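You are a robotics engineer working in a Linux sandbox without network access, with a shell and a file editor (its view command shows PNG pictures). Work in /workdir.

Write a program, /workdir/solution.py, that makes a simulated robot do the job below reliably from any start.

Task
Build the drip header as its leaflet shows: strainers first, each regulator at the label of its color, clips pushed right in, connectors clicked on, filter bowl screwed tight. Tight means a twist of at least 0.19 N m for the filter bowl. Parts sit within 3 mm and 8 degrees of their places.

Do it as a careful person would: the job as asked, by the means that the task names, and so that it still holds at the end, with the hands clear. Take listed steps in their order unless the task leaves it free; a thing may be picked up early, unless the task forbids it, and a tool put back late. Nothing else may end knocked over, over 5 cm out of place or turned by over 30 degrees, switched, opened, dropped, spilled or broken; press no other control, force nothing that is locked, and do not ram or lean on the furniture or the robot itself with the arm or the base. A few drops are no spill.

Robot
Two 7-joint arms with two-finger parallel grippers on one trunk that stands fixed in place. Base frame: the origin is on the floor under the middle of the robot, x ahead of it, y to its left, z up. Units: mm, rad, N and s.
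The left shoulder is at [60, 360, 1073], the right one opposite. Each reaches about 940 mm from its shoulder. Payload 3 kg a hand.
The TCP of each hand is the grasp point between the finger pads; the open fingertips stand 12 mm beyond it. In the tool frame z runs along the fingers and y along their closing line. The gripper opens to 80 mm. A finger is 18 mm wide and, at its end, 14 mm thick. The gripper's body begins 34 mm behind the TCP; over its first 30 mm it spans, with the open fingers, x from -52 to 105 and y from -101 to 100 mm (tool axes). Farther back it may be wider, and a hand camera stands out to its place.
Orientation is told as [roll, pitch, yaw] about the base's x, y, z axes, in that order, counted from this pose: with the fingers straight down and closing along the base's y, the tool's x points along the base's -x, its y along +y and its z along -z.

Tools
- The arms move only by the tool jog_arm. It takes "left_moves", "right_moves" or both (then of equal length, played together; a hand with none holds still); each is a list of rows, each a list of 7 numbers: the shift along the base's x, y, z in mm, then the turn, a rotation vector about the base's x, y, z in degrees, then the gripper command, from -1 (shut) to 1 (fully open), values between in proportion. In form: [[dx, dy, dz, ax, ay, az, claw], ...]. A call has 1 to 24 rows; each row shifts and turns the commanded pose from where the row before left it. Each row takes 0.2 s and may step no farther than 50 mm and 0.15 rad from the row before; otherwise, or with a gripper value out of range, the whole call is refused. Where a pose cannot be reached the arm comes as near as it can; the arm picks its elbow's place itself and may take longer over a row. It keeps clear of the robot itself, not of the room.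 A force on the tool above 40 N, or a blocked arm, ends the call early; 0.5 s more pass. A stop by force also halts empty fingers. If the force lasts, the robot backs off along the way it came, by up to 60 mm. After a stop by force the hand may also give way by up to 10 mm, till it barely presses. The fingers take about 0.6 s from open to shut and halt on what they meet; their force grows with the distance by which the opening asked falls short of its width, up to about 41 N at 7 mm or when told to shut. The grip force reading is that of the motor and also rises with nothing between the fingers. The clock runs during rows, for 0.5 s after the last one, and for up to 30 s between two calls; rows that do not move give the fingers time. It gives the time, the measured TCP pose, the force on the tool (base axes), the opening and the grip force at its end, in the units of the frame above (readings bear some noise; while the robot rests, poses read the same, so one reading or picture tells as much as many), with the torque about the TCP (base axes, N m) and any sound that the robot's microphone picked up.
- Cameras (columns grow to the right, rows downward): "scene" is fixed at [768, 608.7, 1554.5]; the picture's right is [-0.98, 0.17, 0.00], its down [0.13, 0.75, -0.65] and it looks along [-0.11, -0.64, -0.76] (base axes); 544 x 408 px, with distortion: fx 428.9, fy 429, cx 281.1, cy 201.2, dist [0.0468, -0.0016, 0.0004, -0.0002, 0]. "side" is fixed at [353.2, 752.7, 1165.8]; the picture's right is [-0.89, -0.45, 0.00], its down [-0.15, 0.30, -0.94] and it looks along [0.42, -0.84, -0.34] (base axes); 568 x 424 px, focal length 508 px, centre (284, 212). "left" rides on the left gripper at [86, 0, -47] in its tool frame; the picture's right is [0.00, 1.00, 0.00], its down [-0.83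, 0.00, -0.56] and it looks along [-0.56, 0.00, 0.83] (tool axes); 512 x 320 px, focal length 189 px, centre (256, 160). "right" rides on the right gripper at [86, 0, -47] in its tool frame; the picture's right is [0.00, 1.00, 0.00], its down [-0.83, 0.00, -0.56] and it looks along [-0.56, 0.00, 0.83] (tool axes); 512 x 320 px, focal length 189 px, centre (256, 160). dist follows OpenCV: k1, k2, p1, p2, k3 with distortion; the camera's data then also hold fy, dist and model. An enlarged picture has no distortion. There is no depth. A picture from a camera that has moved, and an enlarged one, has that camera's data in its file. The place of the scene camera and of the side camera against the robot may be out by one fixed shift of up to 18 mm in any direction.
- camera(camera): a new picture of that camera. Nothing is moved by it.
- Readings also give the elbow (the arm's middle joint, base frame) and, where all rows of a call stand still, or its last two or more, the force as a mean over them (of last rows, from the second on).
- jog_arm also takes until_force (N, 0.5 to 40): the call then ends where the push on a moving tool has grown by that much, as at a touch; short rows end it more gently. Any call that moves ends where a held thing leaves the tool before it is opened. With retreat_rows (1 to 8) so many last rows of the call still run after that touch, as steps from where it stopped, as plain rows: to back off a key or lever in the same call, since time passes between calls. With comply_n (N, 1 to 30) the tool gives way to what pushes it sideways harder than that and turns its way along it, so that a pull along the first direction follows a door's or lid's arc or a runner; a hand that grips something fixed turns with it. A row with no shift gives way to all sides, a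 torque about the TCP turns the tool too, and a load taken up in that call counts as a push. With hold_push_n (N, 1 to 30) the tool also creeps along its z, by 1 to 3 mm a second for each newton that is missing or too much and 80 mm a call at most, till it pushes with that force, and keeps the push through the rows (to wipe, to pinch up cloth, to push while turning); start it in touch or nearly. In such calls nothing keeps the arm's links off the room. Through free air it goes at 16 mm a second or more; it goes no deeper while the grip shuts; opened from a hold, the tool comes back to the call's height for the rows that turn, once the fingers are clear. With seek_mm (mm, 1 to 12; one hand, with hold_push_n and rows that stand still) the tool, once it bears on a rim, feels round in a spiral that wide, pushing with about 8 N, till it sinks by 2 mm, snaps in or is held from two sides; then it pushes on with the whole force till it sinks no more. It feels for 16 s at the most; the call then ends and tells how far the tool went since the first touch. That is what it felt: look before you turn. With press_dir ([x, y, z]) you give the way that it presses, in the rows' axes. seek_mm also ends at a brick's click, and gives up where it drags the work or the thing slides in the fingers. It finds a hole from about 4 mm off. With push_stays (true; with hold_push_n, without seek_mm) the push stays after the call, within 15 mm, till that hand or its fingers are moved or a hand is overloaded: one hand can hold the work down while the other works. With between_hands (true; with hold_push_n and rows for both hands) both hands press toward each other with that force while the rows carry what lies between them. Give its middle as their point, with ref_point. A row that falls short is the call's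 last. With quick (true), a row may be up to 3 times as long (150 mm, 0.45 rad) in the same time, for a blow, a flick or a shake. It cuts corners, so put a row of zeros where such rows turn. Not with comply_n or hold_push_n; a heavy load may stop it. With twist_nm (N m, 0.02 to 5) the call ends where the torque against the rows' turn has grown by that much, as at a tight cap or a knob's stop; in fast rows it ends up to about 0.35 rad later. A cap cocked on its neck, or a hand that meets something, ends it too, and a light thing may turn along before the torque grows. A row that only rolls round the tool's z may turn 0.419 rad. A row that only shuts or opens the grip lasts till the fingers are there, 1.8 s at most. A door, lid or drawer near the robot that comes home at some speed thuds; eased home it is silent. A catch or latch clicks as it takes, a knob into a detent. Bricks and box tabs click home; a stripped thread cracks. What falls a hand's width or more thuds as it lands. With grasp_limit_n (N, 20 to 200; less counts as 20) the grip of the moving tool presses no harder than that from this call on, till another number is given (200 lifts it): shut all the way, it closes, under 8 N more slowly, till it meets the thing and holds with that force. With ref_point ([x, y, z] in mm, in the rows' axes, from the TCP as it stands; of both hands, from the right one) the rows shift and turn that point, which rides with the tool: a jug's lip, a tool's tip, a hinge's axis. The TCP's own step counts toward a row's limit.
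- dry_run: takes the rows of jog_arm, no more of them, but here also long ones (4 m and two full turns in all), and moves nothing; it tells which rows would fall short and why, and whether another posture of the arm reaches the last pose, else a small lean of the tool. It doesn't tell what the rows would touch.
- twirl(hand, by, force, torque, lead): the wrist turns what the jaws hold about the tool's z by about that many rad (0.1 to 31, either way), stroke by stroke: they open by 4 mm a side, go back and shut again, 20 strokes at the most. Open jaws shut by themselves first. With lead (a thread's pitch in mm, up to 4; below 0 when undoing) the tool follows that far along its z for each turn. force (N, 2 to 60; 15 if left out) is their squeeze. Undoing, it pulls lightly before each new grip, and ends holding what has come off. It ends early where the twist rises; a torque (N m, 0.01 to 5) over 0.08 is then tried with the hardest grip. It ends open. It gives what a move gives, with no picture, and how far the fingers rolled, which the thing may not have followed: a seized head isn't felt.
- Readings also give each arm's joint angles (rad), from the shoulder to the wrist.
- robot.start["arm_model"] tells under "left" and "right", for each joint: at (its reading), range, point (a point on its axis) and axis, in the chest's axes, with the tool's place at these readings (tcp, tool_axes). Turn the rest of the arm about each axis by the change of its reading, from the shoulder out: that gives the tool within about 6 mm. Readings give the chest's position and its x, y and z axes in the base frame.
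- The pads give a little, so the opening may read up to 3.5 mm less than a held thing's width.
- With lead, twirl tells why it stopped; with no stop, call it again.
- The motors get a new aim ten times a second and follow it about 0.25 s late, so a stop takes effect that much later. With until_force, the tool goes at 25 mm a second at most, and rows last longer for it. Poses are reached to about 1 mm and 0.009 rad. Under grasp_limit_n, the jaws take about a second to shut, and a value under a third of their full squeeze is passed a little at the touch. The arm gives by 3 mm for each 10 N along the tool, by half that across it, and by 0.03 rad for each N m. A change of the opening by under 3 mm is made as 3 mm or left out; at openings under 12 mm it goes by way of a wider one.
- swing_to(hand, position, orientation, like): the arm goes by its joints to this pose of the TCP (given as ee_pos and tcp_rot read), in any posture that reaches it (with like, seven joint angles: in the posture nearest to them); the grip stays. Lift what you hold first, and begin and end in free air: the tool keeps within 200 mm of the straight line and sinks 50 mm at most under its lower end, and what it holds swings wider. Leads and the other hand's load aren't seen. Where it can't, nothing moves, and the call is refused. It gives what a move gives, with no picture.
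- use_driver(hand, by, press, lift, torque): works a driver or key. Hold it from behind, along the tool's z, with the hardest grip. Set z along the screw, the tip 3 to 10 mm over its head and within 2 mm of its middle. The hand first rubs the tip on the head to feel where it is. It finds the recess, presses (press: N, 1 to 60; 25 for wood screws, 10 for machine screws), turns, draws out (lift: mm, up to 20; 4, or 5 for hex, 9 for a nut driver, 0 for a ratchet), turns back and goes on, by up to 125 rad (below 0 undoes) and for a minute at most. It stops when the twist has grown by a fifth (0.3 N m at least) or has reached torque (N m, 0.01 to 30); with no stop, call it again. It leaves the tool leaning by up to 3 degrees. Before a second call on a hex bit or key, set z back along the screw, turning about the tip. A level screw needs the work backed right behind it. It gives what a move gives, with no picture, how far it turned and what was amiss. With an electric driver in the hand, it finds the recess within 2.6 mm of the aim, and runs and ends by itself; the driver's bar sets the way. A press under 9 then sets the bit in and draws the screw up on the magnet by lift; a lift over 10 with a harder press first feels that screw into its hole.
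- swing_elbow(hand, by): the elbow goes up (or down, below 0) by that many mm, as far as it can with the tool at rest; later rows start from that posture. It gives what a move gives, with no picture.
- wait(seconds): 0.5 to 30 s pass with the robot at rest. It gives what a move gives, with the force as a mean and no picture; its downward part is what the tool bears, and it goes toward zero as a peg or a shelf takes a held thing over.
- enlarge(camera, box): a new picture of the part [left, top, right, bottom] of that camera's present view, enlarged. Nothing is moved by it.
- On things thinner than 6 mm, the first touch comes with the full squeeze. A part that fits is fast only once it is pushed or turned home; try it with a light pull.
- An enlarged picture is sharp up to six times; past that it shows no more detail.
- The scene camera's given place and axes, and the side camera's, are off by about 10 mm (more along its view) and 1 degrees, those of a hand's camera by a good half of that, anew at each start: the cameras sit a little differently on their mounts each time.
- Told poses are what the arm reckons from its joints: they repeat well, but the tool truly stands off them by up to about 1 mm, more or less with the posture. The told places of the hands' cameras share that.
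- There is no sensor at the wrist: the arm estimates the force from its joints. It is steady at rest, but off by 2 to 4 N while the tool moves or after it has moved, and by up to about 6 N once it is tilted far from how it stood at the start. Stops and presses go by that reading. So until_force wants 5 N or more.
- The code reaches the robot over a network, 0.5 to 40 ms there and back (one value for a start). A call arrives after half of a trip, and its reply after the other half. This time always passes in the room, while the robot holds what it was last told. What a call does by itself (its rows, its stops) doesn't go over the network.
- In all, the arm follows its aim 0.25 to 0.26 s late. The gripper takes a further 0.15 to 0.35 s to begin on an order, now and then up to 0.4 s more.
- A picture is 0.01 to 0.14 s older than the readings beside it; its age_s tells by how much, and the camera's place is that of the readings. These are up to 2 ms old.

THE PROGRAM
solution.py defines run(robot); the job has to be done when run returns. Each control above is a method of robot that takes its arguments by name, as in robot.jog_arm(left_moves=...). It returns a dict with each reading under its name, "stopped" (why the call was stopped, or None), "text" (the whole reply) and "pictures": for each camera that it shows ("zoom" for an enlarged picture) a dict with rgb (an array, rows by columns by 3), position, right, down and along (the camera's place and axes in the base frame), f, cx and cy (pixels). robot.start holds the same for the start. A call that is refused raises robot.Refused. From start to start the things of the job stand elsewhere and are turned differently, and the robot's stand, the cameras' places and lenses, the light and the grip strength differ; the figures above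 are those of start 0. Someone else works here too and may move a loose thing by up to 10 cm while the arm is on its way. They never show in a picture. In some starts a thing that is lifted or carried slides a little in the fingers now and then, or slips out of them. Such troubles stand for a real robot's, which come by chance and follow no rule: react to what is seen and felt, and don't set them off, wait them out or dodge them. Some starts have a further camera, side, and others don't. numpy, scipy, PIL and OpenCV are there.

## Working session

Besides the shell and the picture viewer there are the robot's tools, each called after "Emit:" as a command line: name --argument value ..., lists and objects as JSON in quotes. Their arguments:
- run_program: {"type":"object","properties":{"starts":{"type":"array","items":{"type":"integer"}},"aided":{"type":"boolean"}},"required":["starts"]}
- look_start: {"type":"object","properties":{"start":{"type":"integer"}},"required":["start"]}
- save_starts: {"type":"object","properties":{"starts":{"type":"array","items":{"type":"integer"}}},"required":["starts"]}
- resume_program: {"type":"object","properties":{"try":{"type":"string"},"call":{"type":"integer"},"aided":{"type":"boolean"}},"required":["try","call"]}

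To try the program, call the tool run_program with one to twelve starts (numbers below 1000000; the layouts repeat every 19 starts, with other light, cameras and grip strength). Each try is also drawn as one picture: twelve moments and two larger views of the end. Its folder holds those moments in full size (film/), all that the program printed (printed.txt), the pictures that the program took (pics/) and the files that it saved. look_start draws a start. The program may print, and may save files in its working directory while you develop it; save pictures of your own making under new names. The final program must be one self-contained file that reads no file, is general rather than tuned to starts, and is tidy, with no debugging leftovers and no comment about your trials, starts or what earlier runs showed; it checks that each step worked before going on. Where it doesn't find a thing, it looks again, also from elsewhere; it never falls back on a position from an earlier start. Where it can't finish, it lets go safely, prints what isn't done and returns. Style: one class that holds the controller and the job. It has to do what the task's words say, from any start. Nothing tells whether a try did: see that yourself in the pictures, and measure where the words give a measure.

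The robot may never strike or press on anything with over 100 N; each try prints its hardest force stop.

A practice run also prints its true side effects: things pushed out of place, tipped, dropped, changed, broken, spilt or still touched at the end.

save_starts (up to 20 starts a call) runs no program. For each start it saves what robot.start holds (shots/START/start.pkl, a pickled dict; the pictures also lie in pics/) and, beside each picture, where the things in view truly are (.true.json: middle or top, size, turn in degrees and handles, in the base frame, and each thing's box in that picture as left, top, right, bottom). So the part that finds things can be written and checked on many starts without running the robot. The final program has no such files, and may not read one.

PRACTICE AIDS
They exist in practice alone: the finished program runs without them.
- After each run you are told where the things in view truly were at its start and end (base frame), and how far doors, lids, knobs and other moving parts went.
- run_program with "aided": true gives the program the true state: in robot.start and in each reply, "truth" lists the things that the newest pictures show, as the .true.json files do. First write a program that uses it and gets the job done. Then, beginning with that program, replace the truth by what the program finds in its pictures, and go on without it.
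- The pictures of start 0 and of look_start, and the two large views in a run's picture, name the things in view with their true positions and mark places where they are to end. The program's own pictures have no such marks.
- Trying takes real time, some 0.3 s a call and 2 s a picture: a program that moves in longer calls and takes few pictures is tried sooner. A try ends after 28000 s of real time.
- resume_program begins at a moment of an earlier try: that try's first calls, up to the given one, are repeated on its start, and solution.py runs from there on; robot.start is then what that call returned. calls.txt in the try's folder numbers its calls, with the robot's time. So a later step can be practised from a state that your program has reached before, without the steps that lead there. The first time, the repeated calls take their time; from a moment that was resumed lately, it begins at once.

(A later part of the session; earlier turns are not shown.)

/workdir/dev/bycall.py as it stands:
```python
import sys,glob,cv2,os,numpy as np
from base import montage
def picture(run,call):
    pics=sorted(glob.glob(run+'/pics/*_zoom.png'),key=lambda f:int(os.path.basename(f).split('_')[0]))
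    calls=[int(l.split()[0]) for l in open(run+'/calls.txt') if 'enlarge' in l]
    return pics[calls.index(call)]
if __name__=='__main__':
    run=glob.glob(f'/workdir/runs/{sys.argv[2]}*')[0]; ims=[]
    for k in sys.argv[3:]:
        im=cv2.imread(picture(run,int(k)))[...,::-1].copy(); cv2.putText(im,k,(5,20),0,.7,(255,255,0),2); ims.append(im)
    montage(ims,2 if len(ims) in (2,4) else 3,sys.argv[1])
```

View /tmp/fourth.png

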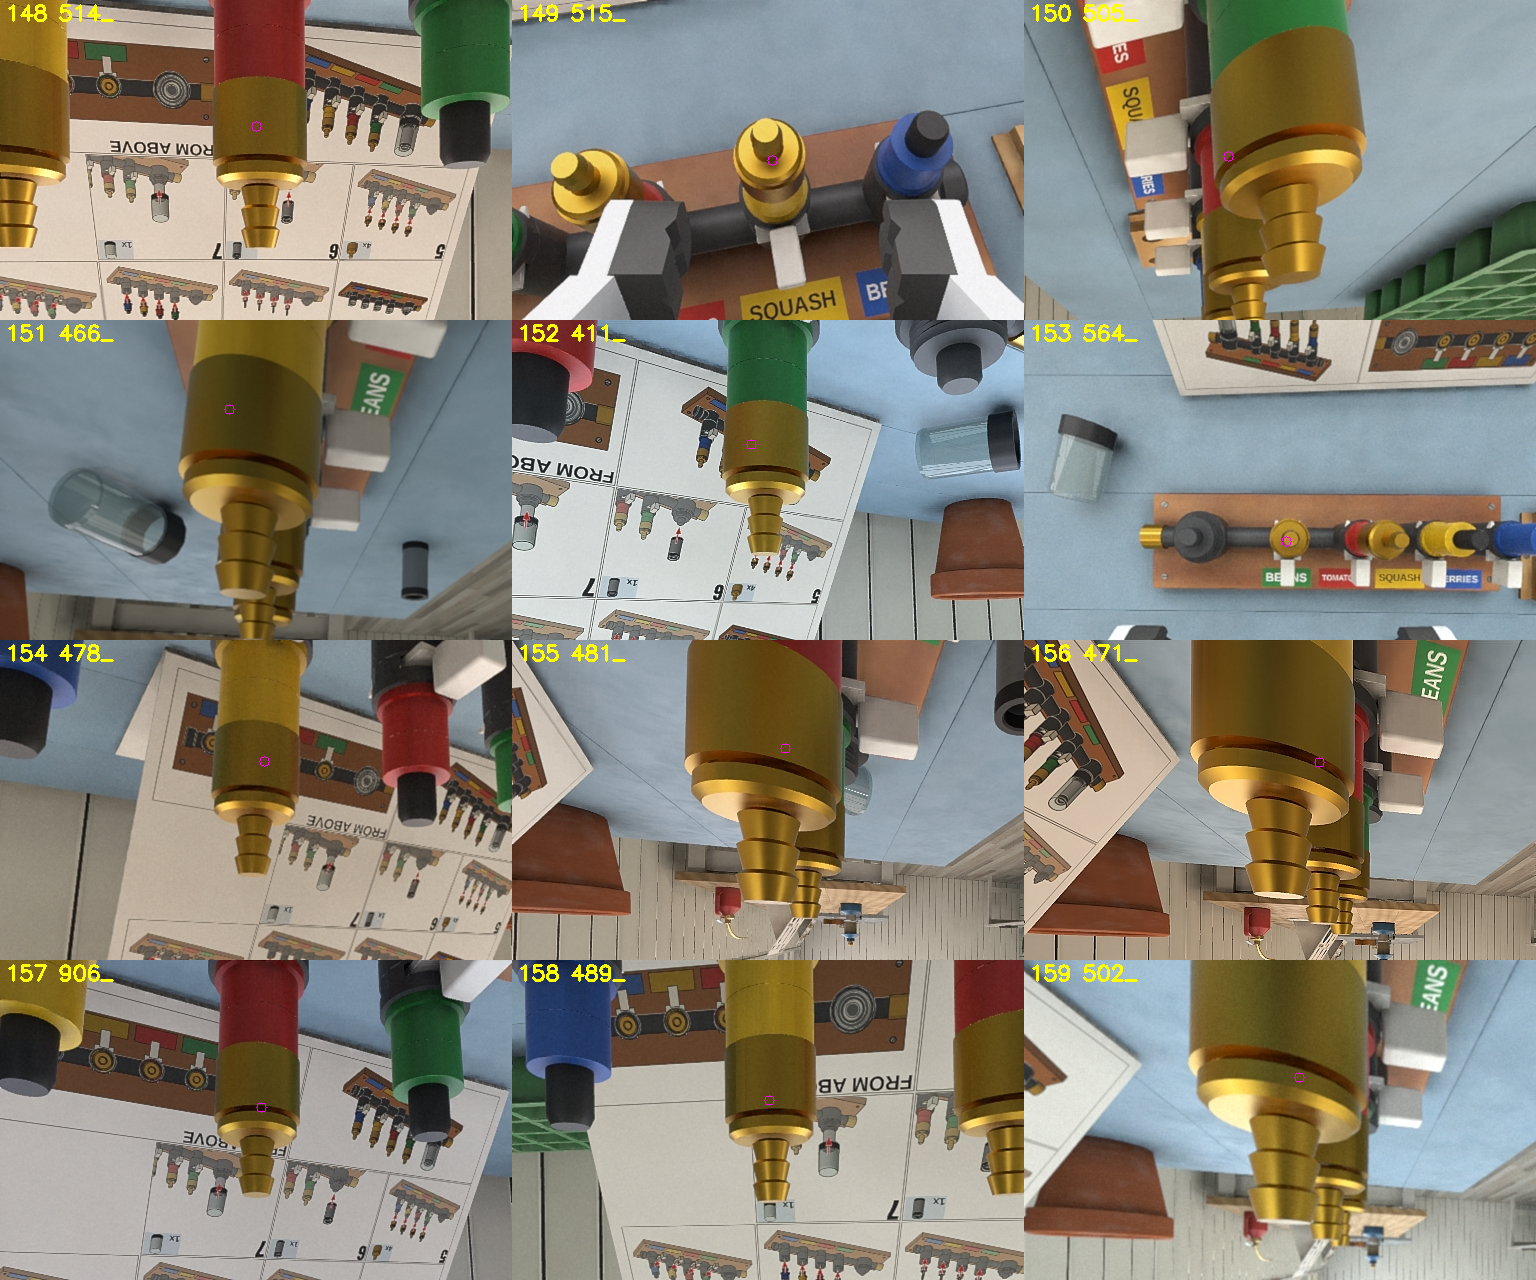

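```bash
cd /workdir; cat runs/062_start157/printed.txt; grep -v "jog_arm$\|enlarge$" runs/062_start15[67]/calls.txt | head -20; python3 - <<'E'
import re
calls=[l.split() for l in open('/workdir/runs/062_start157/calls.txt')]
print([(c[0],c[1]) for c in calls if 'enlarge' in c[-1] and 800<float(c[1])<1900])
E
```

```text
Setback: the left arm was stopped: stopped in row 12 (left hand): the held thing left the tool; the commanded pose is now the measured one
Setback: no clip was found that can be taken to its place
Setback: the clip is not where it was
Setback: no clip was found that can be taken to its place
Setback: no clip was found that can be taken to its place
Setback: the clip does not go into its place
Setback: the clip is not where it was
Setback: the left arm was stopped: stopped in row 5 (left hand): the held thing left the tool; the commanded pose is now the measured one
Setback: the right arm was stopped: stopped in row 5 (right hand): the held thing left the tool; the commanded pose is now the measured one
The drip header is built.
runs/062_start157/calls.txt:378 775.6 s swing_to
[('394', '824.9'), ('396', '826.2'), ('410', '849.9'), ('412', '851.1'), ('416', '862.9'), ('418', '864.8'), ('421', '875.1'), ('423', '877.1'), ('425', '879.0'), ('427', '881.0'), ('430', '891.7'), ('432', '893.6'), ('435', '903.9'), ('437', '905.8'), ('439', '907.7'), ('441', '909.6'), ('444', '934.1'), ('446', '935.4'), ('452', '949.4'), ('459', '966.2'), ('462', '976.6'), ('464', '978.7'), ('466', '980.7'), ('468', '982.6'), ('470', '984.5'), ('473', '995.1'), ('476', '1005.5'), ('478', '1007.4'), ('480', '1009.5'), ('482', '1011.3'), ('484', '1013.2'), ('487', '1034.5'), ('490', '1036.8'), ('500', '1053.5'), ('508', '1071.8'), ('511', '1082.2'), ('513', '1084.2'), ('515', '1086.3'),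 ('517', '1088.2'), ('519', '1090.2'), ('522', '1101.0'), ('525', '1111.5'), ('527', '1113.5'), ('529', '1115.6'), ('531', '1117.5'), ('533', '1119.5'), ('536', '1157.3'), ('538', '1159.2'), ('541', '1169.5'), ('543', '1171.5'), ('545', '1173.5'), ('547', '1175.3'), ('550', '1186.0'), ('552', '1188.0'), ('555', '1198.3'), ('557', '1200.3'), ('559', '1202.3'), ('561', '1204.2'), ('563', '1222.9'), ('566', '1233.4'), ('569', '1243.9'), ('571', '1245.8'), ('573', '1247.8'), ('575', '1249.7'), ('577', '1251.7'), ('580', '1262.4'), ('583', '1272.8'), ('585', '1274.8'), ('587', '1276.8'), ('589', '1278.7'), ('591', '1280.6'), ('594', '1303.7'), ('597', '1314.1'), ('599', '1316.2'), ('601', '1318.2'), ('603', '1320.2'), ('605', '1322.0'), ('608', '1332.7'), ('611', '1343.2'), ('613', '1345.1'), ('615', '1347.2'), ('617', '1349.1'), ('619', '1351.0'), ('622', '1391.5'), ('624', '1393.4'), ('627', '1403.6'), ('629', '1405.5'), ('631', '1407.5'), ('633', '1409.3'), ('636', '1420.0'), ('638', '1422.0'), ('641', '1432.2'), ('643', '1434.2'), ('645', '1436.1'), ('647', '1438.0'), ('650', '1463.2'), ('652', '1464.6'), ('661', '1484.2'), ('667', '1491.3'), ('672', '1501.9'), ('678', '1512.6'), ('684', '1522.8'), ('690', '1532.7'), ('696', '1543.5'), ('702', '1553.5'), ('708', '1563.8'), ('714', '1574.4'), ('726', '1601.8'), ('728', '1603.1'), ('731', '1613.6'), ('734', '1624.0'), ('736', '1626.1'), ('738', '1628.0'), ('740', '1630.0'), ('742', '1631.9'), ('745', '1642.6'), ('748', '1653.0'), ('750', '1654.9'), ('752', '1656.9'), ('754', '1658.8'), ('756', '1660.7'), ('758', '1675.6'), ('760', '1677.0'), ('763', '1680.7'), ('765', '1682.0'), ('768', '1692.9'), ('771', '1703.5'), ('773', '1705.3'), ('775', '1707.4'), ('777', '1709.3'), ('779', '1711.2'), ('782', '1721.9'), ('785', '1732.3'),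 ('787', '1735.1'), ('789', '1737.0'), ('791', '1739.6'), ('793', '1741.5'), ('795', '1756.8'), ('798', '1759.1'), ('808', '1777.1'), ('817', '1794.2'), ('819', '1795.5'), ('822', '1805.2'), ('824', '1806.7'), ('833', '1825.8'), ('841', '1842.6'), ('843', '1844.6'), ('847', '1857.7'), ('849', '1859.1'), ('859', '1879.2'), ('861', '1880.5'), ('864', '1890.1')]
```

```bash
cd /workdir/dev; python3 bycall.py /tmp/x.png 062_start157 412 425 444 452 466 487 500 515 652 661 714 738
```

```text
(no output)
```

View /tmp/x.png

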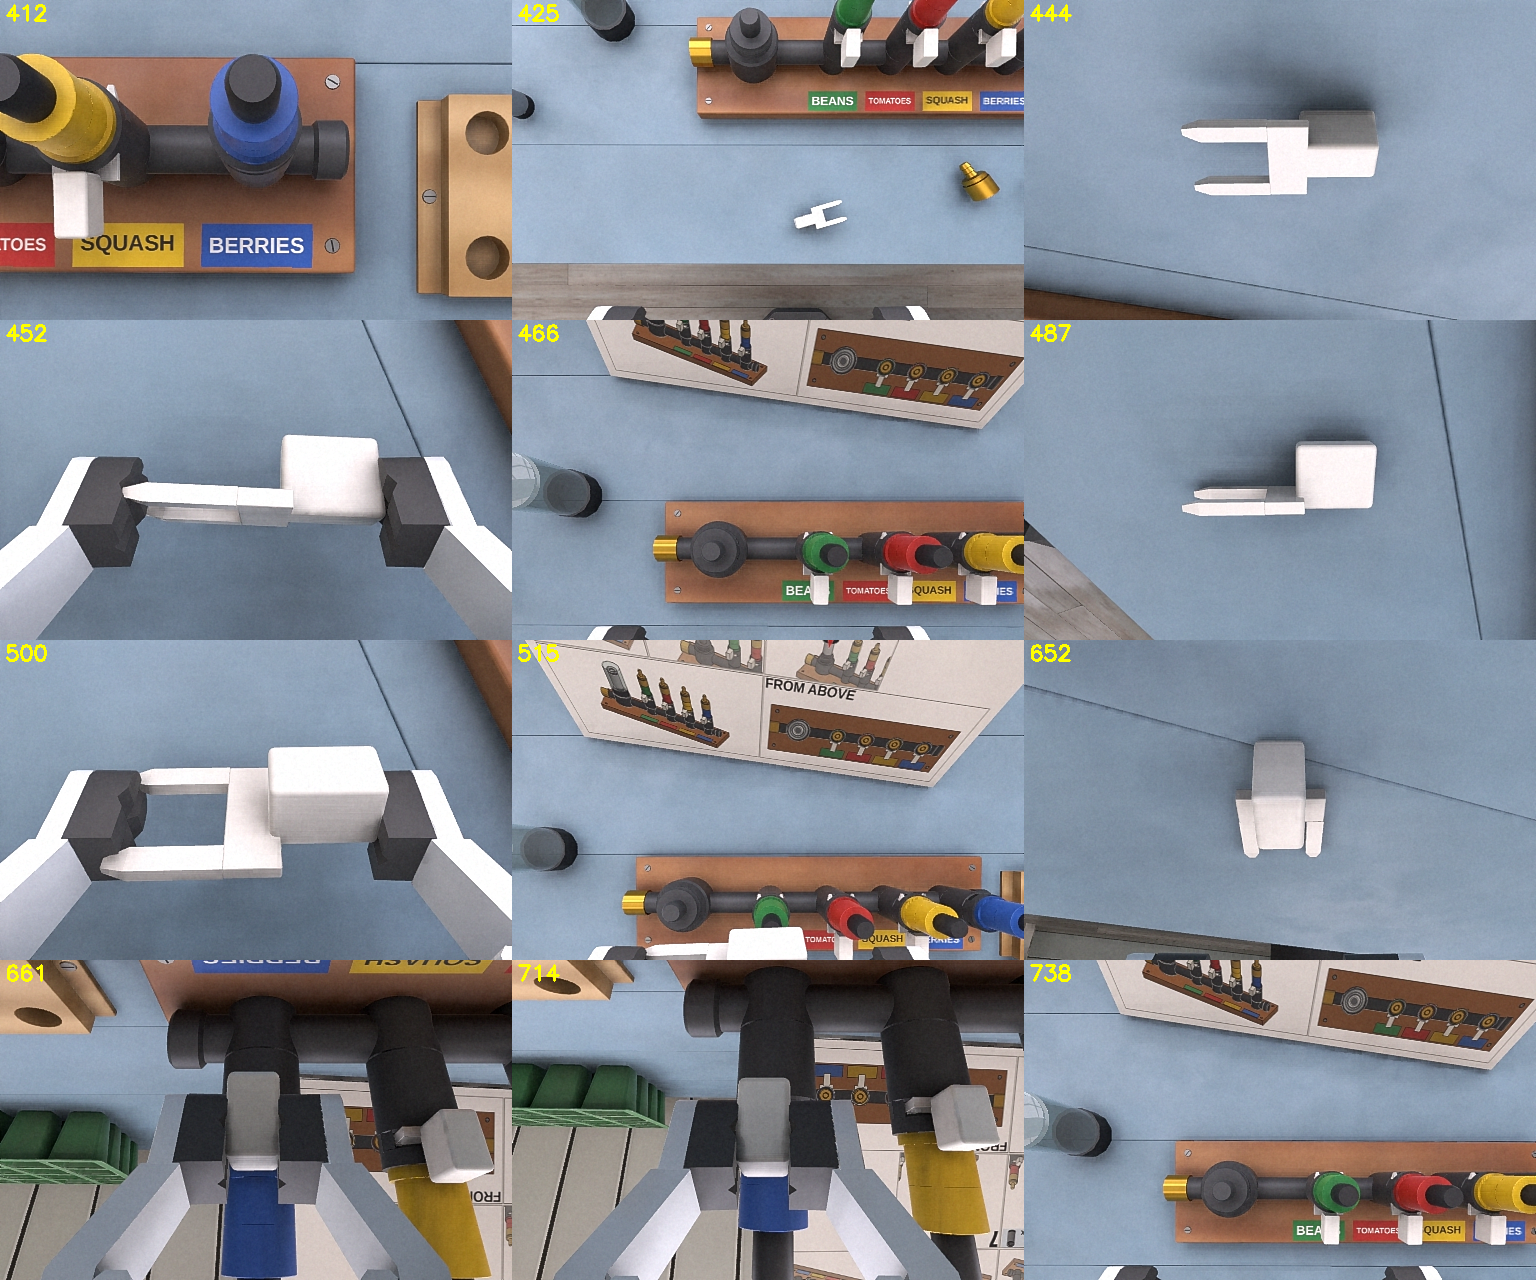

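```bash
cd /workdir/dev; python3 bycall.py /tmp/x.png 062_start157 508 511 519 536 547 563 594 605 622 633 650 726 758 760 763
```

```text
(no output)
```

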